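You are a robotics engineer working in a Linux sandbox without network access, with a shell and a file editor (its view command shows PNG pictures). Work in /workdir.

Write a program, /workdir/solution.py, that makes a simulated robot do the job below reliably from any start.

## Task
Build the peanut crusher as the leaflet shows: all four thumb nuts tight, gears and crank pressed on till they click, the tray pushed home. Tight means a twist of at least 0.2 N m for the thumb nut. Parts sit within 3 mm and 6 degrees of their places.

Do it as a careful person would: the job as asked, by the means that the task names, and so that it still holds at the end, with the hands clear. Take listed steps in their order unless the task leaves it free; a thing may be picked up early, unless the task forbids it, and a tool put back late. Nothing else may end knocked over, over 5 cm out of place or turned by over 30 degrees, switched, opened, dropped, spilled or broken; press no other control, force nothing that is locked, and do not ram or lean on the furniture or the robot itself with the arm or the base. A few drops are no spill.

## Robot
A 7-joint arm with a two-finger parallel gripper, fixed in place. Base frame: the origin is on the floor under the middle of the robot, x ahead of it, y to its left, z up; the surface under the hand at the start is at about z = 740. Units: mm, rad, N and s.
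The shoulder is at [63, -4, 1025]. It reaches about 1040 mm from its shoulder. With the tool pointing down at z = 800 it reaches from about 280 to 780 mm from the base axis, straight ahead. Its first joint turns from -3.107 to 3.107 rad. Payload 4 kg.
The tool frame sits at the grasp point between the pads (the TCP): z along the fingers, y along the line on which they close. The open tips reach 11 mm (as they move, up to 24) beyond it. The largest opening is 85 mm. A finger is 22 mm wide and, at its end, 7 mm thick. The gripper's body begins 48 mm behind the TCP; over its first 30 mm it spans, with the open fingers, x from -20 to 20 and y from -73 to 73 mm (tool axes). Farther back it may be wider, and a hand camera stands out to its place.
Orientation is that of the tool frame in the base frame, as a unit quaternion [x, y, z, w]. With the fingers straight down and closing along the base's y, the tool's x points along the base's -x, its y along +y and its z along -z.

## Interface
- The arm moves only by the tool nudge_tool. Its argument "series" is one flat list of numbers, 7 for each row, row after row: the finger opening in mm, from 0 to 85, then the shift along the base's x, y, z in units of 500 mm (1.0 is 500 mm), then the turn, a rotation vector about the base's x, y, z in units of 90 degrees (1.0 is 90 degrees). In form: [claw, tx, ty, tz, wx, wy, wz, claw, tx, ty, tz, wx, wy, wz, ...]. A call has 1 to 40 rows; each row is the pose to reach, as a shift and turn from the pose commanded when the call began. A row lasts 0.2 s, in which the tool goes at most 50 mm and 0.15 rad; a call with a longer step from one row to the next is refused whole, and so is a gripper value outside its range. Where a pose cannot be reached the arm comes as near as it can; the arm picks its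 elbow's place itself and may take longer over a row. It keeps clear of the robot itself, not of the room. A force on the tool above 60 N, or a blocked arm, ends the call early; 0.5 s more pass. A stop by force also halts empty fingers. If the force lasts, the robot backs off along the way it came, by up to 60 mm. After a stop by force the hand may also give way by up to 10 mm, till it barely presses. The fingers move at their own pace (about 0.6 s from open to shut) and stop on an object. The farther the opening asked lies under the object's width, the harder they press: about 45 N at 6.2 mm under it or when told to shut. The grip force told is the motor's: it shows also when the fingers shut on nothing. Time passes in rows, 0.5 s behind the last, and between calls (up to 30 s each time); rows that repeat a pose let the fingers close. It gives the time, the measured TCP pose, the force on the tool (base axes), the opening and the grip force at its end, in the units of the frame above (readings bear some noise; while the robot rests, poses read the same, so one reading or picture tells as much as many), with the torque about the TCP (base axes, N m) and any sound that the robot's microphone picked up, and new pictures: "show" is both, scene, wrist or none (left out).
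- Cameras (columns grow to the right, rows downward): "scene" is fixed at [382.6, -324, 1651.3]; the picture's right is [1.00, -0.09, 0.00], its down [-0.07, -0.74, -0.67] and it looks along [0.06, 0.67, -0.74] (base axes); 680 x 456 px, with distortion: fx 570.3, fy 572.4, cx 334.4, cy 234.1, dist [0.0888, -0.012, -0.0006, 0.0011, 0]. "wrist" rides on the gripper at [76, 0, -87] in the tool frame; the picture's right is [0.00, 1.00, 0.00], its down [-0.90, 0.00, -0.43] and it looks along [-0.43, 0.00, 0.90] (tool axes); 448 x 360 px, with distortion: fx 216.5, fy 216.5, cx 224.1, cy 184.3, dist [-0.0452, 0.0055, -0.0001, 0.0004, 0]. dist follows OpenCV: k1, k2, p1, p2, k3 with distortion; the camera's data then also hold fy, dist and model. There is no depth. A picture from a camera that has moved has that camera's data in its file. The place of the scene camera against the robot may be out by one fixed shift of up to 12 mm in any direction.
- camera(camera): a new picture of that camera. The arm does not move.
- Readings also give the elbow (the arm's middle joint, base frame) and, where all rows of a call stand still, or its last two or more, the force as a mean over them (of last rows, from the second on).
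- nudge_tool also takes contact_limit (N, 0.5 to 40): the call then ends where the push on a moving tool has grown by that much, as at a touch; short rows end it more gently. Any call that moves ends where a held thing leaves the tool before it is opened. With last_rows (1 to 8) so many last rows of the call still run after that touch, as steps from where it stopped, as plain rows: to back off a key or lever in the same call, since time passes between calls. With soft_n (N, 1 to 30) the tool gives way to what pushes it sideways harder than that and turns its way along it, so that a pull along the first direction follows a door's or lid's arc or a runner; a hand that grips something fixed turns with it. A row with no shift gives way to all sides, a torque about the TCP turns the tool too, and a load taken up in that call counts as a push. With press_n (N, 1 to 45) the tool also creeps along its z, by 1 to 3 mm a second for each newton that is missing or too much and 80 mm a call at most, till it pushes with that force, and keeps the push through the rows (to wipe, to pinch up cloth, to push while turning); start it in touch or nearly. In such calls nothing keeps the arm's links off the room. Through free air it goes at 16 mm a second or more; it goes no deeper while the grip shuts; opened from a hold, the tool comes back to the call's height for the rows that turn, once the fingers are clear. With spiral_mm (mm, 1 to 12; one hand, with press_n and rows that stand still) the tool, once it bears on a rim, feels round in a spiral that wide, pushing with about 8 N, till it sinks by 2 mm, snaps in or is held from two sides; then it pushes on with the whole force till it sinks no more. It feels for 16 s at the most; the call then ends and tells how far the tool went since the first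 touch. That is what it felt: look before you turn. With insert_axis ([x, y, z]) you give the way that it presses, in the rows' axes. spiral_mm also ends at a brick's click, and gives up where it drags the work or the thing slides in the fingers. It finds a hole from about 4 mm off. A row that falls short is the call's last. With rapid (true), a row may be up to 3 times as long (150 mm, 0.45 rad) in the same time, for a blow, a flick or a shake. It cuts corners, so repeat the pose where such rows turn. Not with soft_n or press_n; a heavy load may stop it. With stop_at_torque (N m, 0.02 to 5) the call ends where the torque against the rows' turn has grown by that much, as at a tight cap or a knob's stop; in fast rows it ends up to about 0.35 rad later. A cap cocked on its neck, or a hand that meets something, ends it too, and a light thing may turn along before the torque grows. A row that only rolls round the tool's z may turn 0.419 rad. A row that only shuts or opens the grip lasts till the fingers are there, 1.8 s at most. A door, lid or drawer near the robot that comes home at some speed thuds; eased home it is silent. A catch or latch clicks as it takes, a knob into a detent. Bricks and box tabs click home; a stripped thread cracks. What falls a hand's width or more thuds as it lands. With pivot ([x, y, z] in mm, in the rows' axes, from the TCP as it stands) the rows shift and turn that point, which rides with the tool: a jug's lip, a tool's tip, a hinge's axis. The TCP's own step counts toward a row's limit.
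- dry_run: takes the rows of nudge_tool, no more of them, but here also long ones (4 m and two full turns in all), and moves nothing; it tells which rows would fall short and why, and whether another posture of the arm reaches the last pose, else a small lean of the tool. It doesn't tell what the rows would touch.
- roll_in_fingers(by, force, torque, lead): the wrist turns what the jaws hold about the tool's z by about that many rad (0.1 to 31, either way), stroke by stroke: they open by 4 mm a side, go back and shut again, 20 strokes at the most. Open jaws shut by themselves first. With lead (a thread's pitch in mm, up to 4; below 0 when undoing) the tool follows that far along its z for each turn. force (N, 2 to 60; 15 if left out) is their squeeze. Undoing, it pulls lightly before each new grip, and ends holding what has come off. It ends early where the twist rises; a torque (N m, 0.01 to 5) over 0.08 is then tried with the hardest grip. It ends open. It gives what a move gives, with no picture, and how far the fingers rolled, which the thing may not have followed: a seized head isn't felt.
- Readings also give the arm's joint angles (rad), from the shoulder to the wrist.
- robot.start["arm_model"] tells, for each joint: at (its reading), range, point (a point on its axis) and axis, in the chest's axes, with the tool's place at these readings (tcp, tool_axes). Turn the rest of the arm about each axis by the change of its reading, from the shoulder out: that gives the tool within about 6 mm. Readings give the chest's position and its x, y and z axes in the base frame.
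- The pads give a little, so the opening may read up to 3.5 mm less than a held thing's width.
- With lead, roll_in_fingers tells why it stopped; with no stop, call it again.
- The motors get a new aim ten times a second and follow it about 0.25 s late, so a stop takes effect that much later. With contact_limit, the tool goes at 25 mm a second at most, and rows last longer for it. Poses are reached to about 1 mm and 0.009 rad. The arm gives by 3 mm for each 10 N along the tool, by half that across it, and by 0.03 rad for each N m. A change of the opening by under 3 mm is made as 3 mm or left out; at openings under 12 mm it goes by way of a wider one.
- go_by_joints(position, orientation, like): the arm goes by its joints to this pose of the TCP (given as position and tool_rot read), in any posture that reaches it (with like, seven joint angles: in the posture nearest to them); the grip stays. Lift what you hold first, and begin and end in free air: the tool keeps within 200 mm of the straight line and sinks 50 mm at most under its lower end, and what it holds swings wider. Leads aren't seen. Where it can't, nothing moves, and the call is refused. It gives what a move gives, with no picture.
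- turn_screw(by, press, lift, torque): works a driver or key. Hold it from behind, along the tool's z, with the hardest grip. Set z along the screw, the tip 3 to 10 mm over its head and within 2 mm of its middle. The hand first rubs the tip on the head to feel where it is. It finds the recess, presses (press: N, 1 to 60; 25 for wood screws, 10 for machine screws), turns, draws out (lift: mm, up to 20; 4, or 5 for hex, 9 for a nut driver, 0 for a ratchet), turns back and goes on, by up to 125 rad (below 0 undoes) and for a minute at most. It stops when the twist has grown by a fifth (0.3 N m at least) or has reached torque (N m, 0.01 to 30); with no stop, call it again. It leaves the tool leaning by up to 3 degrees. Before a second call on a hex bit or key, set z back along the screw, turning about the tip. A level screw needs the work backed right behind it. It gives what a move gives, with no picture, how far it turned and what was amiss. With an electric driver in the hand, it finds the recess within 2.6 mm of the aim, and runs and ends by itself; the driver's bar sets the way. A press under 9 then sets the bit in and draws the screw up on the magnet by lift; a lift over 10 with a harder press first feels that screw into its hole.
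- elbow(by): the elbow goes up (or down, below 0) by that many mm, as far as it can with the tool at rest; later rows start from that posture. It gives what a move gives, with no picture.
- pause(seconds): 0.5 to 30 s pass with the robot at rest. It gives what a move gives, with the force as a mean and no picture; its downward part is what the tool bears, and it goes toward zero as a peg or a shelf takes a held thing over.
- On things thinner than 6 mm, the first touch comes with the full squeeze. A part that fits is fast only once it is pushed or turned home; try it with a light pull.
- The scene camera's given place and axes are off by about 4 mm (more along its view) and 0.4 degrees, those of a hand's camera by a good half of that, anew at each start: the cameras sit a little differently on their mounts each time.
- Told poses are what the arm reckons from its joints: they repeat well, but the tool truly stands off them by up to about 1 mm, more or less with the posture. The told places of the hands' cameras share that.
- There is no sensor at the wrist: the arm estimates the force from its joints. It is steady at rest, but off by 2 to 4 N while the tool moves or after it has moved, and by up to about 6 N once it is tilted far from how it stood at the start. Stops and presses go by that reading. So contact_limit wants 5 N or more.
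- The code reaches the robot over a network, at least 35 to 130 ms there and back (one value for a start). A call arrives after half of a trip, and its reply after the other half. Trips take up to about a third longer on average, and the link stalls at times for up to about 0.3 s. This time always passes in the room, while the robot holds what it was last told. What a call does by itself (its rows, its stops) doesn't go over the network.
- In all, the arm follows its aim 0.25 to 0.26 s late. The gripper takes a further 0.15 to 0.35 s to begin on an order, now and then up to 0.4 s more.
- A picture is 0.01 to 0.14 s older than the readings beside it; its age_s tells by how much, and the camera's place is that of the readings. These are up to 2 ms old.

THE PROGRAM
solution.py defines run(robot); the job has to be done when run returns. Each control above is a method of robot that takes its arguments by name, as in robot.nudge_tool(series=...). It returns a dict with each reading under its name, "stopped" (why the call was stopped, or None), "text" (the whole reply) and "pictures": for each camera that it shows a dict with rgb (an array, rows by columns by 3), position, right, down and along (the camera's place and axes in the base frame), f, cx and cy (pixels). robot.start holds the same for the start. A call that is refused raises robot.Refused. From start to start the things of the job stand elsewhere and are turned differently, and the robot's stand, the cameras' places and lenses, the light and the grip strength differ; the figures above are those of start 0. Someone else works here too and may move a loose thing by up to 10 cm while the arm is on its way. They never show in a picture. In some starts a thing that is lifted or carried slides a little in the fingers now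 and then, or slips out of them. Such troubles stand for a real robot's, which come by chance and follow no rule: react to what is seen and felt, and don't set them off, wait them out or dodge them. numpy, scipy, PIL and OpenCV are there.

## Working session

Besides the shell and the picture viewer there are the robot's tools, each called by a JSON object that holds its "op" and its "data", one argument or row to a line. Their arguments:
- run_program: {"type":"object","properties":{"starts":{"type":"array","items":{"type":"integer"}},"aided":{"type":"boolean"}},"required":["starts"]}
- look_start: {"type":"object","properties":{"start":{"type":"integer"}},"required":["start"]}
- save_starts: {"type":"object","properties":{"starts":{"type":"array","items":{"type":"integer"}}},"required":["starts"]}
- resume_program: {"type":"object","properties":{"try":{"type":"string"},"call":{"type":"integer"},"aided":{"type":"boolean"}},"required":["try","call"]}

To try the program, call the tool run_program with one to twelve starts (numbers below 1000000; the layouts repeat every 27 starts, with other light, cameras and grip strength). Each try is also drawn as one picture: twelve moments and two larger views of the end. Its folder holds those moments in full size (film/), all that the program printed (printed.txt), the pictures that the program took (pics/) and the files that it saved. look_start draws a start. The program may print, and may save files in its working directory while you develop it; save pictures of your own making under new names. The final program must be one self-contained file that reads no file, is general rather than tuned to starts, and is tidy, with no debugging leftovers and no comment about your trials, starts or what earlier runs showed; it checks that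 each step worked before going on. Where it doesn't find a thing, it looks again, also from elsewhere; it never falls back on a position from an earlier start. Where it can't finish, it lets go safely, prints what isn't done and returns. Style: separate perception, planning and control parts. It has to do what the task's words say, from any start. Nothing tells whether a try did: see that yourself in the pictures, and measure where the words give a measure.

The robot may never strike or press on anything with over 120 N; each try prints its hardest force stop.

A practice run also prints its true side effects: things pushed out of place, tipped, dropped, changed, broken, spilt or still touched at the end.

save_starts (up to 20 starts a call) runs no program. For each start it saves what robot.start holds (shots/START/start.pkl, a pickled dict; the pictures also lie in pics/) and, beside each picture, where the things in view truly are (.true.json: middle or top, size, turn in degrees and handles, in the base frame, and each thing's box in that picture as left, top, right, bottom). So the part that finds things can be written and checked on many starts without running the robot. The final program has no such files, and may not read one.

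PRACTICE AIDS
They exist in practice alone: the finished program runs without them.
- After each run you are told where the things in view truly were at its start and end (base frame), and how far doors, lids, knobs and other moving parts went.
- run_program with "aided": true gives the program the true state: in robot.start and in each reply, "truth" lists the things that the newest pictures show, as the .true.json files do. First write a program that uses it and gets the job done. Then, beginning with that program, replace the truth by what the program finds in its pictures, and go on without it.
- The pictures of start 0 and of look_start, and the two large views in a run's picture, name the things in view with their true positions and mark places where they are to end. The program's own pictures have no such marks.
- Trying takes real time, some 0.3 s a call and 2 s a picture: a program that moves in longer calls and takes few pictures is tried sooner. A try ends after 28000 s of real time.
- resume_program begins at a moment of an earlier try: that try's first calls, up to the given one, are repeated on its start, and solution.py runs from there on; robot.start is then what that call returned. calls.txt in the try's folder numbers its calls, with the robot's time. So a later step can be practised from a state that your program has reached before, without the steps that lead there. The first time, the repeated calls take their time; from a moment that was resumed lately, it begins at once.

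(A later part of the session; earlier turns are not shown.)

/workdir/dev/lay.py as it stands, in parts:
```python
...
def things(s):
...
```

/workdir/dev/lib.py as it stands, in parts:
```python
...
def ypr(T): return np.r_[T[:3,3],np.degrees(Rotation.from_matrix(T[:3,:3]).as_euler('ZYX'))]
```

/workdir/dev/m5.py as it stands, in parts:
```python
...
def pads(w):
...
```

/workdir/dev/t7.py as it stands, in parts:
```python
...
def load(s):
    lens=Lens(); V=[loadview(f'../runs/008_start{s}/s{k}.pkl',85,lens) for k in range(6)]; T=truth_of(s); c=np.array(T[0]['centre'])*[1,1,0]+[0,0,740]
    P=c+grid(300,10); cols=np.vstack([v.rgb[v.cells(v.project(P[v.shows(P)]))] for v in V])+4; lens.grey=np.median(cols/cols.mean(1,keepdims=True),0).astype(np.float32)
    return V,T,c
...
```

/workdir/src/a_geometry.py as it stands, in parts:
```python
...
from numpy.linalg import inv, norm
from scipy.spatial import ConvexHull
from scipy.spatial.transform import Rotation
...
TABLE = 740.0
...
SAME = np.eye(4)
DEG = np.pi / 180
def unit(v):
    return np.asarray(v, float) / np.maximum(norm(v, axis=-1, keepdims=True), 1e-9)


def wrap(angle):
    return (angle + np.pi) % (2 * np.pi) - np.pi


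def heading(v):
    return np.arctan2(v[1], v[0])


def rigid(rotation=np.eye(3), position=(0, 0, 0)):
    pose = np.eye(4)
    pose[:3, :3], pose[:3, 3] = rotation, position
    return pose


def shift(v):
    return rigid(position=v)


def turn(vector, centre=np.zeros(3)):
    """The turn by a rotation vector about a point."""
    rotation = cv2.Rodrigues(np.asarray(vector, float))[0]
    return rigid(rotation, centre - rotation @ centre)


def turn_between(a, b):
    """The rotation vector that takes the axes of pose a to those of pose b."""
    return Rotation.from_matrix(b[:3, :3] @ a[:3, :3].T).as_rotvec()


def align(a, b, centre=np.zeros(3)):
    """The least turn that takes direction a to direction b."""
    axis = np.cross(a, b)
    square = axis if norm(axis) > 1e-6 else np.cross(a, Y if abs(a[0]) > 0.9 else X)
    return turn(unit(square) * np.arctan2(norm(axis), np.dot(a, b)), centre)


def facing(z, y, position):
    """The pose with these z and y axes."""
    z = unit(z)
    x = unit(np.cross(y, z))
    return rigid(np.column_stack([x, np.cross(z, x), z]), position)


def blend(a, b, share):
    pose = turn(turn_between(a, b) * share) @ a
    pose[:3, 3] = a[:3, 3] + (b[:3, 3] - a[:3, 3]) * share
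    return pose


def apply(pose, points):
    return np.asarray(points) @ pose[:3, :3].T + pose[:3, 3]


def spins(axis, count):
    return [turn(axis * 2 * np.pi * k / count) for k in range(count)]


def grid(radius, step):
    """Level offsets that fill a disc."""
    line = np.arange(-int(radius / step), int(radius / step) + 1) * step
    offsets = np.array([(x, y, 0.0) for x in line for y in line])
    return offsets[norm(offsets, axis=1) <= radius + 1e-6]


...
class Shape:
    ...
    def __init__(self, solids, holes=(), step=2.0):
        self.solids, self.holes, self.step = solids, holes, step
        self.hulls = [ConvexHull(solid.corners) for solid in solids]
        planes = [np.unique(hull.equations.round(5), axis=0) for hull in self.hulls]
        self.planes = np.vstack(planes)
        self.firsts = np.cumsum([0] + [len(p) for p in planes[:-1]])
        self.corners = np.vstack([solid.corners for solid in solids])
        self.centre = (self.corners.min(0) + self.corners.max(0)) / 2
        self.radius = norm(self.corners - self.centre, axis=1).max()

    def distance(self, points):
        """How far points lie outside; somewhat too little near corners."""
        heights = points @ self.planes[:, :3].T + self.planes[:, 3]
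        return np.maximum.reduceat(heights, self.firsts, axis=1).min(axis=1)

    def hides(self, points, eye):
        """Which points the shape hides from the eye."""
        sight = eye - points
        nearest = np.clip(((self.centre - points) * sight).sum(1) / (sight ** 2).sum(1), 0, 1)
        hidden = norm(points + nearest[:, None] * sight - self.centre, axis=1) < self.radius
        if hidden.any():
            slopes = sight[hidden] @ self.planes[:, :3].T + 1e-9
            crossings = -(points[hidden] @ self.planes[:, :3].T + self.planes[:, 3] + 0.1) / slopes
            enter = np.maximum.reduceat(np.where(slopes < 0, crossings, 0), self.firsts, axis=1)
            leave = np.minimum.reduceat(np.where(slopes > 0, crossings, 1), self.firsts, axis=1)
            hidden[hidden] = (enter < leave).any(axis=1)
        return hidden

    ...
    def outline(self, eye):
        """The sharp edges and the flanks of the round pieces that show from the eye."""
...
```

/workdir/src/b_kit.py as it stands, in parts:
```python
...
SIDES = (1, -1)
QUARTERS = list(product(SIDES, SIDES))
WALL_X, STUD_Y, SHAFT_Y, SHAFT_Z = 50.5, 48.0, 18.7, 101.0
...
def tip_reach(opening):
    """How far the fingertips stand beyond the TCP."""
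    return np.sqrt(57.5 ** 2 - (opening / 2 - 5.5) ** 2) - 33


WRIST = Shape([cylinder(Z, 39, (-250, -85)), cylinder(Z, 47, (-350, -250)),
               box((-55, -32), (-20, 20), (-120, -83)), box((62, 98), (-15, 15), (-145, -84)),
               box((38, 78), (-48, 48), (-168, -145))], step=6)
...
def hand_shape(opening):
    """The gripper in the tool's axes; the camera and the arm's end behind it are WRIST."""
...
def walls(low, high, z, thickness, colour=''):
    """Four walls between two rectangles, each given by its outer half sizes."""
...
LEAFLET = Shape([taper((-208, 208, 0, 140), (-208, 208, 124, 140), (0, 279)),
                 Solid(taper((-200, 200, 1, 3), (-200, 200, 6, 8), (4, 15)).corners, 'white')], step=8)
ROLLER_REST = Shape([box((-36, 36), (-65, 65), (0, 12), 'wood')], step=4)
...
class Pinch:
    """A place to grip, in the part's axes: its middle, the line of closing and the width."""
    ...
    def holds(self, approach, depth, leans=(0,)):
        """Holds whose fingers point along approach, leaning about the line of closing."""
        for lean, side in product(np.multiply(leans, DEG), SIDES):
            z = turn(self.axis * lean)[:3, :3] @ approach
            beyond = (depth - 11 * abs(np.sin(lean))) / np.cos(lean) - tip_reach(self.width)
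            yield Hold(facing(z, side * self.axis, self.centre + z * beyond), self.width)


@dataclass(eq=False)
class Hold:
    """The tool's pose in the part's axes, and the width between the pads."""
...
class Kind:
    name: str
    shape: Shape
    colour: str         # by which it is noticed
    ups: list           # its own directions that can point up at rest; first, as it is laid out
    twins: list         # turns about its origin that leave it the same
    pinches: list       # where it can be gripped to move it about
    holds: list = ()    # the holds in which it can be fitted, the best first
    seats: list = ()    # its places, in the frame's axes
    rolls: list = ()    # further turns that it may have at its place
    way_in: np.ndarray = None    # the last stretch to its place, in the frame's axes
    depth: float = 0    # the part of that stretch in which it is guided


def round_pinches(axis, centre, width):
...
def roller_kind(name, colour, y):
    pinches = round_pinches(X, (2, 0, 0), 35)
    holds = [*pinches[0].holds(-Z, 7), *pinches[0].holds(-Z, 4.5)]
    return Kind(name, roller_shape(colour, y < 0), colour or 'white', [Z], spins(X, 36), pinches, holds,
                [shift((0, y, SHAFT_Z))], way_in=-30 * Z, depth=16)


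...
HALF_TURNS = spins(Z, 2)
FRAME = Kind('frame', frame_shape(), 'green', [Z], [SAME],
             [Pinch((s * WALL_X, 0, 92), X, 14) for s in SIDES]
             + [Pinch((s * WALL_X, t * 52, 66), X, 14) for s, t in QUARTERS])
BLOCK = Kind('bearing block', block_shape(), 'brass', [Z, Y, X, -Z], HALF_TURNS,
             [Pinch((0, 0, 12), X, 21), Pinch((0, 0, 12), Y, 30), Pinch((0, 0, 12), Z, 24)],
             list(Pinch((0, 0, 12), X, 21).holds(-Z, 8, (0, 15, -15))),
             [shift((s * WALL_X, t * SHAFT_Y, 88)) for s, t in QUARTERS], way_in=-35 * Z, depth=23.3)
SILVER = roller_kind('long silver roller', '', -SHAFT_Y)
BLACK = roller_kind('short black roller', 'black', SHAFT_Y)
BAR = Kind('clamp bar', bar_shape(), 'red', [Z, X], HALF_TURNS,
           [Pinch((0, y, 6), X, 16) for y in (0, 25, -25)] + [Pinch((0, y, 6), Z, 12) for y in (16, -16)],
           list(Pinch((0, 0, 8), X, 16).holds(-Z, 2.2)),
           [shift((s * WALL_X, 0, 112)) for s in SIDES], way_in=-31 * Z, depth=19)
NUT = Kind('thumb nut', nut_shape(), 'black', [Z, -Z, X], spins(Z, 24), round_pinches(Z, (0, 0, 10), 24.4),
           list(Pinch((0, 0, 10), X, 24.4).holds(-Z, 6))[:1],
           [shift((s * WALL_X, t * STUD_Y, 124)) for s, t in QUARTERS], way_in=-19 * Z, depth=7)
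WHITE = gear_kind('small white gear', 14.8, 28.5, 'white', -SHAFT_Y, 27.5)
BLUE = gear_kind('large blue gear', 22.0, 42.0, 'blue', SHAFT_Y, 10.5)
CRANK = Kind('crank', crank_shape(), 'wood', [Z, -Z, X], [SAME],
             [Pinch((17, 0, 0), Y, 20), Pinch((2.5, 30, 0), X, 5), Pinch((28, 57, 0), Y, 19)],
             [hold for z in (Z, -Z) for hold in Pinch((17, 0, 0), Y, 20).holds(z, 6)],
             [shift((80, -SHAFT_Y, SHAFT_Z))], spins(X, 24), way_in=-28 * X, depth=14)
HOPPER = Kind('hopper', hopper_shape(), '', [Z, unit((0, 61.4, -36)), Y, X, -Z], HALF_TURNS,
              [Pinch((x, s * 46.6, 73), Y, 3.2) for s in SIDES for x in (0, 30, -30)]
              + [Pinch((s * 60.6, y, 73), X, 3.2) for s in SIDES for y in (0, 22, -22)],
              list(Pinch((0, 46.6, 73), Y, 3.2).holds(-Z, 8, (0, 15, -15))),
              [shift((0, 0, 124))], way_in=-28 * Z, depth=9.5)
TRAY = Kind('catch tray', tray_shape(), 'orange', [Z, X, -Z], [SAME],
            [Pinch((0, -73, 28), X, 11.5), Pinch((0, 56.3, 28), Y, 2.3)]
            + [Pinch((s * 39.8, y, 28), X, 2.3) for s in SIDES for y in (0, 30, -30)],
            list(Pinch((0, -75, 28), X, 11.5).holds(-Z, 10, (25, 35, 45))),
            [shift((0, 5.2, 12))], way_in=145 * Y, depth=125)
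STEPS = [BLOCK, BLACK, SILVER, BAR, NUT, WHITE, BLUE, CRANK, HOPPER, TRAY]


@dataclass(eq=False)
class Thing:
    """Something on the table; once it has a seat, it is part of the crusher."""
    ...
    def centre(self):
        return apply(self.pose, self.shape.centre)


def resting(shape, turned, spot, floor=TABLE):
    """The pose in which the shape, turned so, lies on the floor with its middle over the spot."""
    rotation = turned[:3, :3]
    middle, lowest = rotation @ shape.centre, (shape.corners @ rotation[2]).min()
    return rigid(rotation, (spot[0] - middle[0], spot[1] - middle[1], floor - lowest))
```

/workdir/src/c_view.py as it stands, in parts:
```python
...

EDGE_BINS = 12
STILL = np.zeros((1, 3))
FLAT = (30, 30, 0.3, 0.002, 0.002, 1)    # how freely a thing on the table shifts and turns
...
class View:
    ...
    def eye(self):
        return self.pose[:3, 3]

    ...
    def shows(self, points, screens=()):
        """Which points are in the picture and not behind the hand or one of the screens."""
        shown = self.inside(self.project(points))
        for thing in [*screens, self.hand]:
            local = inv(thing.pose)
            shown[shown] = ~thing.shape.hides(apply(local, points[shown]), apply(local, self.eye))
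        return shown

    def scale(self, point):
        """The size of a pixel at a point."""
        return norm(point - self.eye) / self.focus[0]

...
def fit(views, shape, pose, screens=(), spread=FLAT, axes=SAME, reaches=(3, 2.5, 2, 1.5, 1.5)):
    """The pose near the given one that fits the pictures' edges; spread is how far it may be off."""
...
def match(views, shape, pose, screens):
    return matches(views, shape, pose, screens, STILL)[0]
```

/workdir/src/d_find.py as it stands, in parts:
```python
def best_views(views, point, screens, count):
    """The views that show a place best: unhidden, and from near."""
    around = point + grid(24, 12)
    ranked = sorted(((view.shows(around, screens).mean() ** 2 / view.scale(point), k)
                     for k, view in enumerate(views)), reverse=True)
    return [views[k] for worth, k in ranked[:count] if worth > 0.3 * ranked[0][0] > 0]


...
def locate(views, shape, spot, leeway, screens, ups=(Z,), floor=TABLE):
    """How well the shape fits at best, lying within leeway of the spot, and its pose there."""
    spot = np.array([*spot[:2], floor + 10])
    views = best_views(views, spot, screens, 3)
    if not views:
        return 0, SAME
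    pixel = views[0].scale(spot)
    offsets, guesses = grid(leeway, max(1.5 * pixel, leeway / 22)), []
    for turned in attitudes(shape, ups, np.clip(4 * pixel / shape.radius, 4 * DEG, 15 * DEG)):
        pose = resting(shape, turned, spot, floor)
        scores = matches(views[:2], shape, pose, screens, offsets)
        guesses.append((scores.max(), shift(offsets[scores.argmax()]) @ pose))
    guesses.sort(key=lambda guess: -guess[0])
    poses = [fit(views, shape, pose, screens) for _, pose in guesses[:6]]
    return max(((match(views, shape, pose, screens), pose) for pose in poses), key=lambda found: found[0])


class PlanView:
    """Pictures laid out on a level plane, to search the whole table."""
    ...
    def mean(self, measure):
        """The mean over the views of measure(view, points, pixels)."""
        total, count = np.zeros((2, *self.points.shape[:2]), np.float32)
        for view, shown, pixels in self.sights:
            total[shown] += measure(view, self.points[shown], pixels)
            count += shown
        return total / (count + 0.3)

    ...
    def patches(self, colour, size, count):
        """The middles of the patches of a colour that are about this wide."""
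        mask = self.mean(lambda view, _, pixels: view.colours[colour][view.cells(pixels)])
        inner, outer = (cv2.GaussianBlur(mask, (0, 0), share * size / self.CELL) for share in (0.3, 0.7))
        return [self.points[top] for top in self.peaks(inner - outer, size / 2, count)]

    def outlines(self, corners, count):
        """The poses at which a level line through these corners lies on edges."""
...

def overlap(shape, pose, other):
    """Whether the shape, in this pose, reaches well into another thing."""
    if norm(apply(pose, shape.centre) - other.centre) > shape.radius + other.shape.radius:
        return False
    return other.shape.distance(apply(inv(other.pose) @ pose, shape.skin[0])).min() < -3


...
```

```bash
cd /workdir; python - <<'E'
p='/workdir/src/b_kit.py'; s=open(p).read()
s=s.replace('''        for lean, side in product(np.multiply(leans, DEG), SIDES):
            z = turn(self.axis * lean)[:3, :3] @ approach
            beyond = (depth - 11 * abs(np.sin(lean))) / np.cos(lean) - tip_reach(self.width)
            yield Hold(facing(z, side * self.axis, self.centre + z * beyond), self.width)
''','''        for lean, side in product(np.multiply(leans, DEG), SIDES):
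            z = turn(self.axis * lean)[:3, :3] @ approach
            aside = np.clip(8 * lean, -6, 6)
            beyond = (depth - (11 - abs(aside)) * abs(np.sin(lean))) / np.cos(lean) - tip_reach(self.width)
            position = self.centre + z * beyond + np.cross(self.axis, z) * aside
            yield Hold(facing(z, side * self.axis, position), self.width)
''')
s=s.replace("way_in=145 * Y, depth=125)","way_in=145 * Y - 8 * Z, depth=125)")
s=s.replace('''    colour: str         # by which it is noticed
''','''    colour: str         # by which it is noticed, if it has one
''').replace("colour or 'white'","colour")
s=s.replace('''def resting(''','''class Bench:
    """What stands where on the table."""

    def __init__(self, centre):
        self.centre, self.things, self.frame = centre, [], None
        self.top = self.fence = None

    def others(self, *things):
        return [thing for thing in self.things if thing not in things]

    def of_kind(self, kind):
        return [thing for thing in self.things if thing.kind is kind]

    def place_frame(self, pose):
        self.frame.pose = pose
        for thing in self.things:
            if thing.seat is not None:
                thing.pose = pose @ thing.seat

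    def mark_out(self):
        """Takes the area round all things as table top, and its surroundings as free of walls."""
        corners = np.vstack([apply(thing.pose, thing.shape.corners)[:, :2] for thing in self.things])
        self.top = ConvexHull(corners).equations
        self.fence = ConvexHull(np.vstack([corners, (0, 0)])).equations - (0, 0, 100)

    def floor(self, spot):
        """The height of what a loose thing would lie on."""
        for thing in self.things:
            if thing.shape in (FRAME.shape, ROLLER_REST):
                if thing.shape.distance(apply(inv(thing.pose), [(*spot[:2], TABLE + 6)]))[0] < 0:
                    return TABLE + 12
        return TABLE


def within(outline, points):
    return (points[..., :2] @ outline[:, :2].T + outline[:, 2]).max(axis=-1) < 0


def resting(''')
s=s.replace('''        return apply(self.pose, self.shape.centre)
''','''        return apply(self.pose, self.shape.centre)

    @property
    def skin(self):
        return apply(self.pose, self.shape.skin[0])

    @property
    def loose(self):
        return self.kind in STEPS and self.seat is None
''')
open(p,'w').write(s)

p='/workdir/src/a_geometry.py'; s=open(p).read()
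s=s.replace('''        self.centre = (self.corners.min(0) + self.corners.max(0)) / 2
''','''        self.centre, self.half = (self.corners.min(0) + self.corners.max(0)) / 2, np.ptp(self.corners, axis=0) / 2
''')
s=s.replace('''    def hides(self''','''    def boxes(self, points, margin):
        """Which points lie in the shape's bounding box, widened by the margin."""
        return (abs(points - self.centre) < self.half + margin).all(axis=-1)

    def hides(self''')
s=s.replace('''def spins(''','''def near(a, b, distance, angle):
    return norm(a[:3, 3] - b[:3, 3]) < distance and norm(turn_between(a, b)) < angle


def spins(''')
s=s.replace("from scipy.spatial import ConvexHull","from scipy.ndimage import distance_transform_edt, maximum_filter\nfrom scipy.spatial import ConvexHull")
open(p,'w').write(s)

p='/workdir/src/d_find.py'; s=open(p).read()
s=s[:s.index('def overlap')]+'''def find_leaflet(views, bench):
    """The leaflet's stand, by its lower edge."""
    lines = PlanView(views, bench.centre, 650, TABLE + 2, bench.things).outlines([(-208, 0, 0), (208, 0, 0)], 25)
    found = []
    for line in lines:
        pose = max((line @ spin for spin in HALF_TURNS), key=lambda pose: pose[:3, 1] @ pose[:3, 3])
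        pose = fit(views, LEAFLET, shift(TABLE * Z) @ pose, bench.things, reaches=(8, 6, 4, 3, 2))
        found.append((match(views, LEAFLET, pose, bench.things), pose))
    return [Thing(LEAFLET, pose) for quality, pose in best_first(found)[:1] if quality > LIKELY]


def likely_spots(views, bench, kind, plan):
    """Places where the pictures hint at a part of this kind."""
    if kind is HOPPER:
        rim = [(s * 61, t * 47, 0) for s, t in ((1, 1), (1, -1), (-1, -1), (-1, 1), (1, 1))]
        plan = PlanView(views, bench.centre, 650, TABLE + 81, bench.things)
        return [pose[:3, 3] for pose in plan.outlines(rim, 4)]
    if kind is SILVER:
        return [apply(black.pose, (8, side * 71, 0)) for black in bench.of_kind(BLACK) for side in SIDES]
    points, colours = kind.shape.skin
    sizes = np.sort(np.ptp(points[colours == kind.colour], axis=0))
    return plan.patches(kind.colour, np.sqrt(sizes[1] * sizes[2]), len(kind.seats) + 6)


def find_parts(views, bench, kind, count, last_seen=None):
    """Up to count more parts of a kind. One that was last seen somewhere may lie any way up."""
    shape, lost = kind.shape, last_seen is not None
    spots = likely_spots(views, bench, kind, PlanView(views, bench.centre, 650, TABLE + 12, bench.things))
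    if lost and not kind.colour:
        spots += list(last_seen + grid(140, 70))
    found = []
    for spot in spots:
        on_rest = kind in (SILVER, BLACK) and (not lost or bench.floor(spot) > TABLE)
        found.append(locate(views, shape, spot, 8 + 0.5 * shape.radius, bench.things,
                            kind.ups if lost else kind.ups[:1], TABLE + 7.5 if on_rest else bench.floor(spot)))
    parts = []
    for quality, pose in best_first(found):
        part = Thing(shape, pose, kind)
        rivals = [other for other in bench.things + parts
                  if not lost or other.shape not in (FRAME.shape, ROLLER_REST)]
        inside = [other.shape.boxes(apply(inv(other.pose), part.skin), 0).mean() for other in rivals]
        if quality > (SURE if kind.colour else LIKELY) and max(inside, default=0) < 0.25:
            parts.append(part)
    return parts[:count]


def take_stock(views, bench):
    """Puts on the bench whatever the views show that it lacks; tells whether nothing is missing then."""
    if not any(thing.shape is LEAFLET for thing in bench.things):
        bench.things += find_leaflet(views, bench)
    for kind in (TRAY, BLACK, SILVER, HOPPER, BAR, BLUE, CRANK, WHITE, BLOCK, NUT):
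        missing = len(kind.seats) - len(bench.of_kind(kind))
        found = find_parts(views, bench, kind, missing) if missing else []
        bench.things += found
        if kind is SILVER and found:
            black = bench.of_kind(BLACK)[0].pose
            bench.things.append(Thing(ROLLER_REST, shift((found[0].pose - black)[:3, 3] / 2 - 25 * Z) @ black))
    return all(len(bench.of_kind(kind)) == len(kind.seats) for kind in STEPS)


def sight(view, thing, screens, leeway):
    """The pose of a thing that lies as before and within leeway of its place, or None."""
    shape, floor = thing.shape, apply(thing.pose, thing.shape.corners)[:, 2].min()
    kept = fit([view], shape, thing.pose, screens, reaches=(6, 5, 4, 3, 2, 2, 1.5, 1.5))
    quality, pose = best_first([(match([view], shape, kept, screens) + 0.03, kept),
                                locate([view], shape, thing.centre, leeway, screens, [thing.pose[2, :3]], floor)])[0]
    return pose if quality > LIKELY else None


def track_frame(view, bench, screens):
    """The frame's pose if it stands about where it stood, or None."""
    pose = fit([view], FRAME.shape, bench.frame.pose, screens, (8, 8, 0.5, 0.002, 0.002, 0.1),
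               reaches=(8, 6, 5, 4, 3, 3, 2, 2, 1.5, 1.5))
    return pose if match([view], FRAME.shape, pose, screens) > SURE else None


def track_grip(view, shape, grip):
    """The pose of a held part in the tool's axes; it can only slide and turn between the pads."""
    tool = view.hand.pose
    return inv(tool) @ fit([view], shape, tool @ grip, (), (3, 0.3, 2, 0.01, 0.1, 0.005), tool,
                           (6, 5, 4, 3, 2, 2, 1.5, 1.5))


'''
s=s.replace('''def best_views(''','''def best_first(found):
    return sorted(found, key=lambda pair: -pair[0])


def best_views(''')
s=s.replace('''    guesses.sort(key=lambda guess: -guess[0])
    poses = [fit(views, shape, pose, screens) for _, pose in guesses[:6]]
    return max(((match(views, shape, pose, screens), pose) for pose in poses), key=lambda found: found[0])''','''    poses = [fit(views, shape, pose, screens) for _, pose in best_first(guesses)[:6]]
    return best_first((match(views, shape, pose, screens), pose) for pose in poses)[0]''')
s=s.replace('''    ranked = sorted(((view.shows(around, screens).mean() ** 2 / view.scale(point), k)
                     for k, view in enumerate(views)), reverse=True)
    return [views[k] for worth, k in ranked[:count] if worth > 0.3 * ranked[0][0] > 0]''','''    ranked = best_first((view.shows(around, screens).mean() ** 2 / view.scale(point), view) for view in views)
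    return [view for worth, view in ranked[:count] if worth > 0.3 * ranked[0][0] > 0]''')
open(p,'w').write(s)
p='/workdir/src/c_view.py'; s=open(p).read()
s=s.replace("EDGE_BINS = 12\n","LIKELY, SURE = 0.3, 0.42    # qualities of a match\nEDGE_BINS = 12\n")
open(p,'w').write(s)
E
cat > src/e_plan.py <<'E'
# ======================================================================================
# Planning
# ======================================================================================

SHOULDER = np.array([60.0, 0.0, 1025.0])
UPPER_ARM, FOREARM, HAND = 421.0, 314.0, 309.5
JOINT_RANGE = np.array([3.05, 2.2, 3.05, 2.53, 3.05, 2.04, 2.85])
SWIVELS = np.arange(-4, 5) * 15 * DEG
HOVER = 70.0     # how far back from its work the tool stops to look
DOWN = -30 * Z   # the last stretch when something is set down


def hinge(axis, angles):
    return Rotation.from_rotvec(np.multiply.outer(angles, axis)).as_matrix()


def tool_pose(joints):
    upper = hinge(Z, joints[0]) @ hinge(Y, joints[1])
    fore = upper @ hinge(Z, -joints[2]) @ hinge(Y, joints[3])
    tool = fore @ hinge(Z, -joints[4]) @ hinge(Y, joints[5]) @ hinge(Z, np.pi - joints[6])
    return rigid(tool, SHOULDER + UPPER_ARM * upper[:, 2] + FOREARM * fore[:, 2] + HAND * tool[:, 2])


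def wrist_reach(tool):
    return tool[:3, 3] - HAND * tool[:3, 2] - SHOULDER


def postures(tool):
    """Joint angles that give the pose, for each swivel of the elbow and both ways of the wrist."""
    reach = wrist_reach(tool)
    length, ahead = norm(reach), unit(reach)
    along = (UPPER_ARM ** 2 - FOREARM ** 2 + length ** 2) / (2 * length)
    up = unit(Z - ahead * ahead[2])
    elbows = along * ahead + np.sqrt(max(UPPER_ARM ** 2 - along ** 2, 0)) * (
        np.outer(np.cos(SWIVELS), up) + np.outer(np.sin(SWIVELS), np.cross(ahead, up)))
    forward = np.sign(elbows[:, :2] @ reach[:2])
    q1, q2 = heading((elbows * forward[:, None]).T), forward * np.arccos(np.clip(elbows[:, 2] / UPPER_ARM, -1, 1))
    upper = hinge(Z, q1) @ hinge(Y, q2)
    fore = np.einsum('nji,nj->in', upper, unit(reach - elbows))
    q3, q4 = -heading(fore), np.arccos(np.clip(fore[2], -1, 1))
    wrist = (upper @ hinge(Z, -q3) @ hinge(Y, q4)).transpose(0, 2, 1) @ tool[:3, :3] * (-1, -1, 1)
    q5, q6, q7 = -heading(wrist[:, :, 2].T), np.arccos(np.clip(wrist[:, 2, 2], -1, 1)), heading(wrist[:, 2].T) + np.pi
    joints = np.column_stack([q1, q2, q3, q4, q5, q6, q7])
    return wrap(np.vstack([joints, joints * (1, 1, 1, 1, 1, -1, 1) + (0, 0, 0, 0, np.pi, 0, np.pi)]))


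def nearest_posture(tool, like):
    joints = postures(tool)
    beyond = np.maximum(abs(joints) - JOINT_RANGE - (0, 0, 0, 0, 0, 0, 0.2), 0).sum(axis=1)
    return joints[(norm(joints - like, axis=1) + 30 * beyond).argmin()]


def easiest_posture(tools, like, slack):
    """The postures, all of one sort, in which the arm best reaches these poses, and their cost."""
    reaches = [norm(wrist_reach(tool)) for tool in tools]
    if min(reaches) < 290 or max(reaches) > 735 - 60 * slack:
        return None, np.inf
    joints = np.array([postures(tool) for tool in tools])
    room = (JOINT_RANGE - abs(joints)).min(axis=(0, 2))
    cost = np.tile(SWIVELS, 2) ** 2 + 2 * np.maximum(0.5 - room, 0) + 0.1 * norm(joints[0] - like, axis=1)
    cost += 0.5 * (joints[0, :, 5] < 0) + max(max(reaches) - 700, 0) / 100
    cost[(room < slack) | (np.ptp(joints, axis=0).max(axis=1) > 1.2)] = np.inf
    return joints[:, cost.argmin()], cost.min()


def within_reach(tool):
    reach = wrist_reach(tool)
    return shift(unit(reach) * min(730 - norm(reach), 0)) @ tool


def touched(tool, opening, things, margin):
    """The things that the hand, or the wrist behind it, would come too near to."""
    hits, local = set(), inv(tool)
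    for shape, extra in ((hand_shape(round(opening)), 0), (WRIST, 5)):
        middle = apply(tool, shape.centre)
        for thing in things:
            room = extra + (12 if thing.shape is LEAFLET else margin)
            if norm(thing.centre - middle) < shape.radius + thing.shape.radius + room:
                points = apply(local @ thing.pose, thing.shape.skin[0])
                points = points[shape.boxes(points, room)]
                if len(points) and shape.distance(points).min() < room:
                    hits.add(thing)
    return hits


@dataclass
class Stance:
    """A pose of the tool at its work. It comes or goes with a load from start, and empty from hover."""
    tool: np.ndarray
    hold: Hold
    start: np.ndarray
    hover: np.ndarray
    start_joints: np.ndarray
    hover_joints: np.ndarray
    cost: float
    opening: float = 0
    blockers: set = None


@dataclass
class Move:
    thing: Thing
    pick: Stance
    place: Stance

    @property
    def blockers(self):
        return self.pick.blockers | self.place.blockers

    @property
    def cost(self):
        return self.pick.cost + self.place.cost


class Planner:
    """Finds poses for the hand among the things on the bench."""

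    def __init__(self, things, fence, joints, slack=0.08):
        self.things, self.fence, self.joints, self.slack = things, fence, joints, slack

    def stance(self, options, way_in, shape=None, margin=2.5):
        """The best of the options (a part's pose, a hold, a cost); it may have loose things in its way."""
        stances = []
        for pose, hold, cost in options:
            tool = pose @ hold.tool
            start, hover = shift(-way_in) @ tool, tool @ shift(-HOVER * Z)
            if tool[2, 2] < 0.1 and self.in_room(tool, hold.width) and self.in_room(hover, hold.width):
                joints, effort = easiest_posture([tool, start, hover], self.joints, self.slack)
                if effort < np.inf:
                    stances.append(Stance(tool, hold, start, hover, joints[1], joints[2], cost + effort))
        best = None
        for stance in sorted(stances, key=lambda stance: stance.cost):
            if best and best.cost <= stance.cost:
                break
            if self.clears(stance, shape, margin) and not (best and best.cost <= stance.cost):
                best = stance
        return best

    def in_room(self, tool, opening):
        hand, wrist = apply(tool, hand_shape(round(opening)).corners), apply(tool, WRIST.corners)
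        return (hand[:, 2].min() > TABLE + 1 and wrist[:, 2].min() > TABLE + 12
                and (self.fence is None or within(self.fence, np.vstack([hand, wrist])).all()))

    def clears(self, stance, shape, margin):
        """Chooses the stance's opening and notes its blockers; false if something fixed is in the way."""
        width = stance.hold.width
        part = [Thing(shape, stance.tool @ inv(stance.hold.tool))] if shape else []
        shut = set().union(*(touched(blend(stance.tool, stance.start, share), width, self.things, margin)
                             for share in (0, 0.5, 1)))
        choices = []
        for extra in (18, 12, 7) if shape else (0,):
            hits = set(shut)
            for back in (0, 15, 40, HOVER):
                if all(thing.loose for thing in hits):
                    tool = stance.tool @ shift(-back * Z)
                    hits |= touched(tool, width + extra, self.things, margin) | touched(tool, width + extra, part, 0.3)
            if all(thing.loose for thing in hits):
                choices.append((-10 * len(hits) - 0.3 * len(choices) - 0.03 * (18 - extra), (width + extra, hits)))
            if not hits:
                break
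        if choices:
            worth, (stance.opening, stance.blockers) = best_first(choices)[0]
            stance.cost -= worth
        return bool(choices)

    def without(self, thing):
        return Planner([other for other in self.things if other is not thing], self.fence, self.joints, self.slack)

    def pick(self, thing, holds, twins):
        options = [(thing.pose @ twin, hold, 0) for twin, hold in product(twins, holds)]
        return self.without(thing).stance(steep_first(options), DOWN, thing.shape)

    def place(self, kind, frame, seat, holds):
        options = [(frame @ seat @ roll @ twin, hold, 0)
                   for roll, twin, hold in product(kind.rolls or [SAME], kind.twins, holds)]
        return self.stance(steep_first(options), frame[:3, :3] @ kind.way_in, kind.shape, 0.7)

    def fitting(self, thing, frame, seat):
        """The best move that takes a part from where it lies to its seat, if there is one."""
        moves = []
        for rank, hold in enumerate(thing.kind.holds):
            pick = self.pick(thing, [hold], thing.kind.twins)
            place = pick and self.without(thing).place(thing.kind, frame, seat, [hold])
            if place:
                moves.append((-pick.cost - place.cost - 0.2 * (rank // 2), Move(thing, pick, place)))
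        return best_first(moves)[0][1] if moves else None

    def push(self, thing, frame):
        """The stance in which the fingertips, on both sides of the shaft, touch a part's outer face."""
        gap = 9 if thing.kind is CRANK else 15
        face = (thing.seat[0, 3] + (16 if thing.kind is CRANK else 6), *thing.seat[1:3, 3])
        hold = Hold(facing(-X, Y, (tip_reach(gap) + 3) * X), gap)
        return self.stance([(frame @ shift(face) @ spin, hold, 0) for spin in spins(X, 24)],
                           -14 * frame[:3, 0], margin=0.7)

    def viewpoint(self, point, distance, mount, side):
        """A stance in which the camera looks at the point, as nearly as it can from the given heading."""
        outward = unit((point - SHOULDER) * (1, 1, 0))
        hold = Hold(inv(mount @ shift(distance * Z)), 85)
        options = []
        for lean, spin in product((0, 15, 30, 45), spins(Z, 12)):
            camera = turn(np.cross(outward, Z) * lean * DEG) @ spin @ turn(X * np.pi) @ rigid(mount[:3, :3])
            options.append((shift(point) @ camera, hold, lean / 20 + 2 * abs(wrap(heading(spin[:, 0]) - side))))
        return self.stance(options, DOWN, margin=20)


def steep_first(options):
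    """Adds a cost for the tool's lean."""
    return [(pose, hold, cost + 2 * np.arccos(np.clip(-(pose @ hold.tool)[2, 2], -1, 1))) for pose, hold, cost in options]


class Ground:
    """The heights of things over a grid of cells."""
    CELL = 5.0

    def __init__(self, centre, points):
        self.corner, self.heights = centre[:2] - 900, np.full((360, 360), TABLE)
        np.maximum.at(self.heights, self.cells(points), points[:, 2])

    def cells(self, points):
        cells = np.clip(((points[..., :2] - self.corner) / self.CELL).astype(int), 0, 359)
        return cells[..., 0], cells[..., 1]


def route(bench, start, joints, goal, goal_joints, opening, load, margin):
    """Poses and postures from start to goal, raised just enough to clear all things by the margin."""
    first = nearest_posture(start, joints)
    steps = np.linspace(first, goal_joints, int(abs(goal_joints - first).max() / 0.025) + 2)
    poses = [start] + [tool_pose(step) for step in steps[1:-1]] + [goal]
    ground = Ground(bench.centre, np.vstack([bench.centre] + [thing.skin for thing in bench.things]))
    heights = maximum_filter(ground.heights, 2 * int(np.ceil(min(margin, 25) / ground.CELL)) + 1)
    body = np.vstack([hand_shape(round(opening)).skin[0], WRIST.skin[0]] + [thing.skin for thing in load])
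    needs = []
    for pose in poses:
        points = apply(pose, body)
        needs.append(max((heights[ground.cells(points)] - points[:, 2]).max() + margin, 0))
    needs = maximum_filter(needs, 3)
    lifts = np.minimum(np.maximum.accumulate(needs), np.maximum.accumulate(needs[::-1])[::-1])
    return [within_reach(shift(lift * Z) @ pose) for lift, pose in zip(lifts, poses)], steps, lifts


def hops(steps, lifts):
    """The few stops of a route between which the joints can turn evenly."""
    stops = [0]
    while stops[-1] < len(steps) - 1:
        at = stops[-1]
        stops.append(max(to for to in range(at + 1, len(steps))
                         if (np.linspace(lifts[at], lifts[to], to - at + 1) > lifts[at:to + 1] - 8).all()
                         and abs(steps[to] - steps[at])[:6].max() < 1.1))
    return stops


def loose_holds(thing):
    """Holds for moving a thing about, with their costs; a hand that tilts sideways reaches farther."""
    down = -thing.pose[2, :3]
    lowest = (thing.shape.corners @ down).max()
    for rank, pinch in enumerate(thing.kind.pinches):
        if abs(pinch.axis @ down) < 0.3:
            approach = unit(down - pinch.axis * (pinch.axis @ down))
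            depth = min(10, lowest - np.dot(pinch.centre, down) - 2)
            for tilt in (0, 12, -12, 22, -22) if pinch.width < 25 else (0,):
                tilted = turn(np.cross(pinch.axis, approach) * tilt * DEG, np.array(pinch.centre, float))
                raised = abs(np.sin(tilt * DEG)) * (pinch.width / 2 + 7)
                for hold in pinch.holds(approach, min(depth, lowest - np.dot(pinch.centre, down) - 2 - raised),
                                        range(-50, 51, 10)):
                    yield Hold(tilted @ hold.tool, hold.width), abs(tilt) / 6 + norm((pinch.centre - thing.shape.centre)
                                                                                    @ np.cross(pinch.axis, down)) / 40


def free_places(bench, thing, turned, keep_out):
    """Poses in which the thing, turned so and about z, lies clear of all others, the best first."""
    taken = np.vstack([other.skin for other in bench.others(thing)] + [keep_out])
    ground = Ground(bench.centre, taken + 5 * Z)
    room = distance_transform_edt(ground.heights == TABLE) * ground.CELL
    spots = bench.centre + grid(600, 20)
    radii = norm((spots - SHOULDER)[:, :2], axis=1)
    spots, places = spots[(radii > 340) & (radii < 640)], []
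    for spin in spins(Z, 12):
        pose = resting(thing.shape, spin @ turned, (0, 0))
        skin = apply(pose, thing.shape.skin[0])
        feet = spots[:, None] + skin[::1 + len(skin) // 80] * (1, 1, 0)
        gaps = np.where(within(bench.top, feet).all(axis=1), room[ground.cells(feet)].min(axis=1), 0)
        costs = norm((spots - thing.centre)[:, :2], axis=1) / 150 + np.maximum(45 - gaps, 0) / 12
        costs += norm(turn_between(turned, pose)) / 3
        places += [(-costs[k], shift(spots[k] * (1, 1, 0)) @ pose) for k in np.flatnonzero(gaps > 14)]
    return best_first(places)


def plan_shift(bench, planner, thing, keep_out):
    """A move to a free place within easy reach; a thing that lies the wrong way up is turned over."""
    kind, planner = thing.kind, planner.without(thing)
    up, right = thing.pose[2, :3], kind.ups[0]
    holds = list(loose_holds(thing))
    upright = any(np.dot(twin[:3, :3] @ good, up) > 0.9 for twin in kind.twins for good in kind.ups[:kind.good_ups])
    for _ in range(40):
        pick = planner.stance(steep_first([(thing.pose, hold, cost) for hold, cost in holds]), DOWN, thing.shape)
        if not pick:
            return None
        holds = [pair for pair in holds if pair[0] is not pick.hold]
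        turned = rigid(thing.pose[:3, :3])
        if not upright:
            axis = unit(pick.tool[:3, 1] * (1, 1, 0))
            tips = [turn(axis * angle) @ turned for angle in np.arange(-110, 111, 10) * DEG]
            tips = [tip for tip in tips if (tip @ pick.hold.tool)[2, 2] < -0.6 and
                    max(abs(tip[2, :3] @ other) for other in np.eye(3)) > 0.995]
            if not tips:
                continue
            tip = max(tips, key=lambda tip: tip[2, :3] @ right)
            if tip[2, :3] @ right < up @ right + 0.3:
                continue
            turned = align(tip[:3, :3] @ np.round(tip[2, :3]), Z) @ tip
        places = free_places(bench, thing, turned, keep_out)
        for chosen in (places[:30], places[30:2000:40]):
            options = [(pose, pick.hold, -worth) for worth, pose in chosen]
            while options:
                place = planner.stance(options, DOWN, thing.shape)
                if not place or place.blockers:
                    break
                pose = place.tool @ inv(pick.hold.tool)
                again = not upright or planner.pick(Thing(thing.shape, pose, kind), kind.holds, kind.twins)
                if again is True or again and not again.blockers:
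                    return Move(thing, pick, place)
                options = [option for option in options if not near(option[0], pose, 30, 0.6)]
    return None


def workable(planner, frame):
    """Whether every step can be done with the frame in this pose."""
    crusher = [Thing(FRAME.shape, frame, FRAME)] + [Thing(kind.shape, frame @ seat, kind, seat)
                                                   for kind in STEPS for seat in kind.seats]
    for kind in (BLUE, WHITE, SILVER, TRAY, CRANK, NUT, HOPPER, BLOCK, BLACK, BAR):
        for k, thing in enumerate(crusher):
            if thing.kind is kind:
                before = Planner(planner.things + crusher[:k], planner.fence, planner.joints, planner.slack)
                if not before.place(kind, frame, thing.seat, kind.holds):
                    return False
                if kind in PRESSED and not before.push(thing, frame):
                    return False
    return True


def frame_path(start, goal):
    return [blend(start, goal, share) for share in np.linspace(0, 1, 9)]


def swept(path):
    """Points on the ground that the frame covers on its way, and on the lane in front of its gears."""
    base = np.array([(x, y, 0) for x in np.linspace(-85, 85, 18) for y in np.linspace(-75, 75, 16)])
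    return np.vstack([apply(pose, base) for pose in path])


def plan_arrangement(bench, joints):
    """The drag that brings the frame to where all steps can be done; its place is None if it stands so."""
    frame, others = bench.frame, bench.others(bench.frame)
    fixed = [thing for thing in others if not thing.loose]
    planner = Planner(fixed, bench.fence, joints, slack=0.16)
    feet = [thing.skin[::1 + len(thing.skin) // 250] for thing in others]
    feet = [points[points[:, 2] < TABLE + 135] for points in feet]
    firsts, feet = np.cumsum([0] + [len(points) for points in feet[:-1]]), np.vstack(feet)

    def gaps(pose):
        local = abs(apply(inv(pose), feet)[:, :2]) - (85, 75)
        return np.minimum.reduceat(local.max(axis=1), firsts)

    @lru_cache(None)
    def reachable(radius, yaw):
        return workable(Planner([], None, joints, planner.slack),
                        shift((SHOULDER[0] + radius, 0, TABLE)) @ turn(Z * yaw * DEG))

    stays = np.array([not thing.loose or thing.kind in (SILVER, BLACK) for thing in others])
    needed = np.minimum(gaps(frame.pose) - 1, 9)
    options = []
    for radius, swing, yaw in product(range(380, 661, 20), range(-30, 31, 3), range(0, 360, 10)):
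        about = turn(Z * (heading(frame.centre - SHOULDER) + swing * DEG), SHOULDER)
        pose = about @ shift((SHOULDER[0] + radius, 0, frame.pose[2, 3])) @ turn(Z * yaw * DEG)
        way, angle = norm(pose[:3, 3] - frame.pose[:3, 3]), np.arccos(np.clip(pose[:3, 0] @ frame.pose[:3, 0], -1, 1))
        if way < 220 and angle < 2.3 and within(bench.top, apply(pose, 0.85 * FRAME.shape.corners[:4])).all():
            hit = np.min([gaps(step) for step in frame_path(frame.pose, pose)[1:]], axis=0) < needed
            if not (hit & stays).any():
                cramped = np.maximum(30 - gaps(pose), 0)[~hit].sum()
                options.append((-way - 100 * angle - 200 * hit.sum() - 3 * cramped, (radius, yaw, pose, hit)))
    if workable(planner, frame.pose):
        return Move(frame, None, None)
    grips = [hold for pinch in FRAME.pinches for hold in pinch.holds(-Z, 14)]
    for _, (radius, yaw, pose, hit) in best_first(options):
        if reachable(radius, yaw) and workable(planner, pose):
            drags = []
            for hold in grips:
                pick, place = (planner.stance([(end, hold, 0)], DOWN, frame.shape) for end in (frame.pose, pose))
                if pick and place and abs(place.hover_joints - pick.hover_joints).max() < 2.8:
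                    pick.blockers = {thing for thing, is_hit in zip(others, hit) if is_hit}
                    drags.append((-pick.cost - place.cost, Move(frame, pick, place)))
            if drags:
                return best_first(drags)[0][1]
    return None


def survey_pose(azimuth, mount):
    """The tool's pose in which the camera overlooks the table in one direction from the robot."""
    camera = facing((0.21, 0, -1), -Y, (450, 0, 1150))
    return shift(SHOULDER * (1, 1, 0)) @ turn(Z * azimuth) @ camera @ inv(mount)


E
python - <<'E'
p='/workdir/src/b_kit.py'; s=open(p).read()
s=s.replace('''    depth: float = 0    # the part of that stretch in which it is guided
''','''    depth: float = 0    # the part of that stretch in which it is guided
    good_ups: int = 1   # how many of the ups it can be fitted from
''').replace("way_in=-28 * X, depth=14)","way_in=-28 * X, depth=14, good_ups=2)")
s=s.replace("STEPS = [BLOCK, BLACK, SILVER, BAR, NUT, WHITE, BLUE, CRANK, HOPPER, TRAY]\n","STEPS = [BLOCK, BLACK, SILVER, BAR, NUT, WHITE, BLUE, CRANK, HOPPER, TRAY]\nPRESSED = (WHITE, BLUE, CRANK)\n")
s=s.replace('''             [Pinch((s * WALL_X, 0, 92), X, 14) for s in SIDES]
             + [Pinch((s * WALL_X, t * 52, 66), X, 14) for s, t in QUARTERS])''','''             [Pinch((s * WALL_X, 0, 92), X, 14) for s in SIDES])''')
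open(p,'w').write(s)
E
cd dev; cat > t10.py <<'E'
from lib import *
rng=np.random.default_rng(0); e=0
for i in range(200):
    q=rng.uniform([-1,.2,-.5,.5,-2,-1.9,-2.8],[1,1.2,.5,2.3,2,1.9,2.8]); T=tool_pose(q); e=max(e,max(abs(tool_pose(j)-T).max() for j in postures(T)))
print(e, ypr(tool_pose([0.637, 0.234, -0.045, 1.365, 0.01, 1.545, 2.463])))
t=time.time(); [postures(T) for i in range(200)]; print((time.time()-t)/200)
print({tuple(pickle.load(open(f'../shots/{s}/start.pkl','rb'))['chest position']) for s in range(40)})
pl=Planner([],None,np.array([0,.6,0,1.4,0,1.1,0]),.16)
crusher=lambda F:[Thing(FRAME.shape,F,FRAME)]+[Thing(k.shape,F@s,k,s) for k in STEPS for s in k.seats]
F=shift((620,0,740))@turn(Z*-130*DEG); C=crusher(F)
for k,th in enumerate(C[1:],1):
    t=time.time(); P=Planner(C[:k],None,pl.joints,.16); s=P.place(th.kind,F,th.seat,th.kind.holds)
    print(th.kind.name,s and (round(s.cost,2),s.opening-s.hold.width,(inv(F)@s.tool)[:3,[0,2]].T.ravel(),s.start_joints),round(time.time()-t,2))
    if th.kind in PRESSED: s=P.push(th,F); print('   push',s and (round(s.cost,2),(inv(F)@s.tool)[:3,[0,2]].T.ravel(),s.start_joints))
E
python t10.py
```

```text
7.048583938740194e-12 [ 381.72  255.37 1116.24 -179.86   -0.11 -179.94]
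9.389758110046386e-05
{(-0.2, 0.0, 1024.8), (-0.0, 0.0, 1024.7), (-0.1, -0.0, 1024.8), (-0.0, 0.1, 1024.8), (0.0, -0.2, 1024.8), (-0.0, 0.0, 1024.9), (0.2, -0.1, 1024.9), (0.1, -0.0, 1024.7), (0.1, 0.1, 1024.8), (-0.0, 0.2, 1025.0), (-0.1, -0.0, 1024.7), (0.2, 0.0, 1024.7), (-0.1, -0.0, 1024.9), (0.0, 0.2, 1024.8), (0.0, -0.1, 1024.8), (-0.1, 0.1, 1024.7), (0.0, -0.0, 1025.0), (0.1, 0.1, 1024.9), (-0.1, -0.2, 1024.9), (0.0, -0.1, 1024.7), (0.1, -0.1, 1024.8), (0.0, -0.0, 1024.8), (0.2, 0.0, 1025.0), (0.0, -0.2, 1025.0), (-0.1, -0.0, 1024.6), (0.1, -0.1, 1024.7), (-0.1, -0.1, 1024.9), (0.1, 0.0, 1024.8), (0.1, -0.3, 1024.8)}
bearing block (np.float64(0.06), 18, array([ 0.,  1.,  0.,  0.,  0., -1.]), array([-0.09,  0.69,  0.  ,  1.38,  0.  ,  1.08, -0.6 ])) 0.03
bearing block (np.float64(0.07), 18, array([ 0.,  1.,  0.,  0.,  0., -1.]), array([-0.05,  0.63,  0.  ,  1.5 ,  0.  ,  1.02, -0.65])) 0.01
bearing block (np.float64(0.08), 18, array([ 0.,  1.,  0.,  0.,  0., -1.]), array([ 0.04,  0.84,  0.  ,  1.08,  0.  ,  1.22, -0.74])) 0.01
bearing block (np.float64(0.08), 18, array([ 0.,  1.,  0.,  0.,  0., -1.]), array([ 0.09,  0.77,  0.  ,  1.22,  0.  ,  1.16, -0.79])) 0.01
short black roller (np.float64(0.09), 18, array([-1.,  0.,  0.,  0.,  0., -1.]), array([-0.02,  0.75,  0.  ,  1.25,  0.  ,  1.14,  0.9 ])) 0.04
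long silver roller (np.float64(1.57), 18, array([-1.  ,  0.  ,  0.  ,  0.  ,  0.64, -0.77]), array([ 0.36,  0.57,  0.  ,  1.95,  1.25,  0.63, -0.55])) 0.07
clamp bar (np.float64(0.06), 18, array([ 0.,  1.,  0.,  0.,  0., -1.]), array([-0.07,  0.63,  0.  ,  1.41,  0.  ,  1.1 , -0.62])) 0.01
clamp bar (np.float64(0.08), 18, array([ 0.,  1.,  0.,  0.,  0., -1.]), array([ 0.07,  0.78,  0.  ,  1.12,  0.  ,  1.24, -0.76])) 0.0
thumb nut (np.float64(0.02), 18.0, array([-0.5 ,  0.87,  0.  ,  0.  ,  0.  , -1.  ]), array([-0.12,  0.72,  0.  ,  1.24,  0.  ,  1.18, -0.05])) 0.02
thumb nut (np.float64(0.02), 18.0, array([-0.71,  0.71,  0.  ,  0.  ,  0.  , -1.  ]), array([-0.02,  0.56,  0.  ,  1.56,  0.  ,  1.03,  0.1 ])) 0.01
thumb nut (np.float64(0.06), 18.0, array([-0.71,  0.71,  0.  ,  0.  ,  0.  , -1.  ]), array([0.01, 0.88, 0.  , 0.93, 0.  , 1.34, 0.07])) 0.01
thumb nut (np.float64(0.02), 18.0, array([-0.71,  0.71,  0.  ,  0.  ,  0.  , -1.  ]), array([ 0.12,  0.7 ,  0.  ,  1.28,  0.  ,  1.16, -0.04])) 0.01
small white gear (np.float64(3.42), 18.0, array([ 0.  ,  0.87, -0.5 , -1.  ,  0.  , -0.  ]), array([-1.08,  1.28, -0.25,  1.83, -1.24,  1.36,  0.93])) 0.02
   push (np.float64(0.82), array([ 0.  ,  0.87, -0.5 , -1.  ,  0.  ,  0.  ]), array([-1.05,  1.28, -0.25,  1.83, -1.28,  1.35,  0.94]))
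large blue gear (np.float64(3.41), 18.0, array([ 0.  ,  0.87, -0.5 , -1.  ,  0.  , -0.  ]), array([-1.01,  1.29, -0.25,  1.71, -1.29,  1.38,  0.84])) 0.02
   push (np.float64(0.81), array([ 0.  ,  0.87, -0.5 , -1.  ,  0.  ,  0.  ]), array([-1.02,  1.29, -0.25,  1.71, -1.28,  1.38,  0.84]))
crank (np.float64(0.11), 18, array([-1.,  0.,  0.,  0.,  0., -1.]), array([-0.18,  0.59,  0.  ,  1.69,  0.  ,  0.86,  1.05])) 0.03
   push (np.float64(0.82), array([ 0.  ,  0.87, -0.5 , -1.  ,  0.  ,  0.  ]), array([-1.09,  1.28, -0.25,  1.82, -1.24,  1.36,  0.93]))
hopper (np.float64(0.08), 18.0, array([-1.,  0.,  0.,  0.,  0., -1.]), array([0.06, 0.56, 0.  , 1.3 , 0.  , 1.28, 0.82])) 0.02
catch tray (np.float64(1.22), 18.0, array([-0.  , -0.91, -0.42,  0.  ,  0.42, -0.91]), array([0.66, 0.6 , 0.  , 2.11, 0.96, 0.53, 0.92])) 0.02
```

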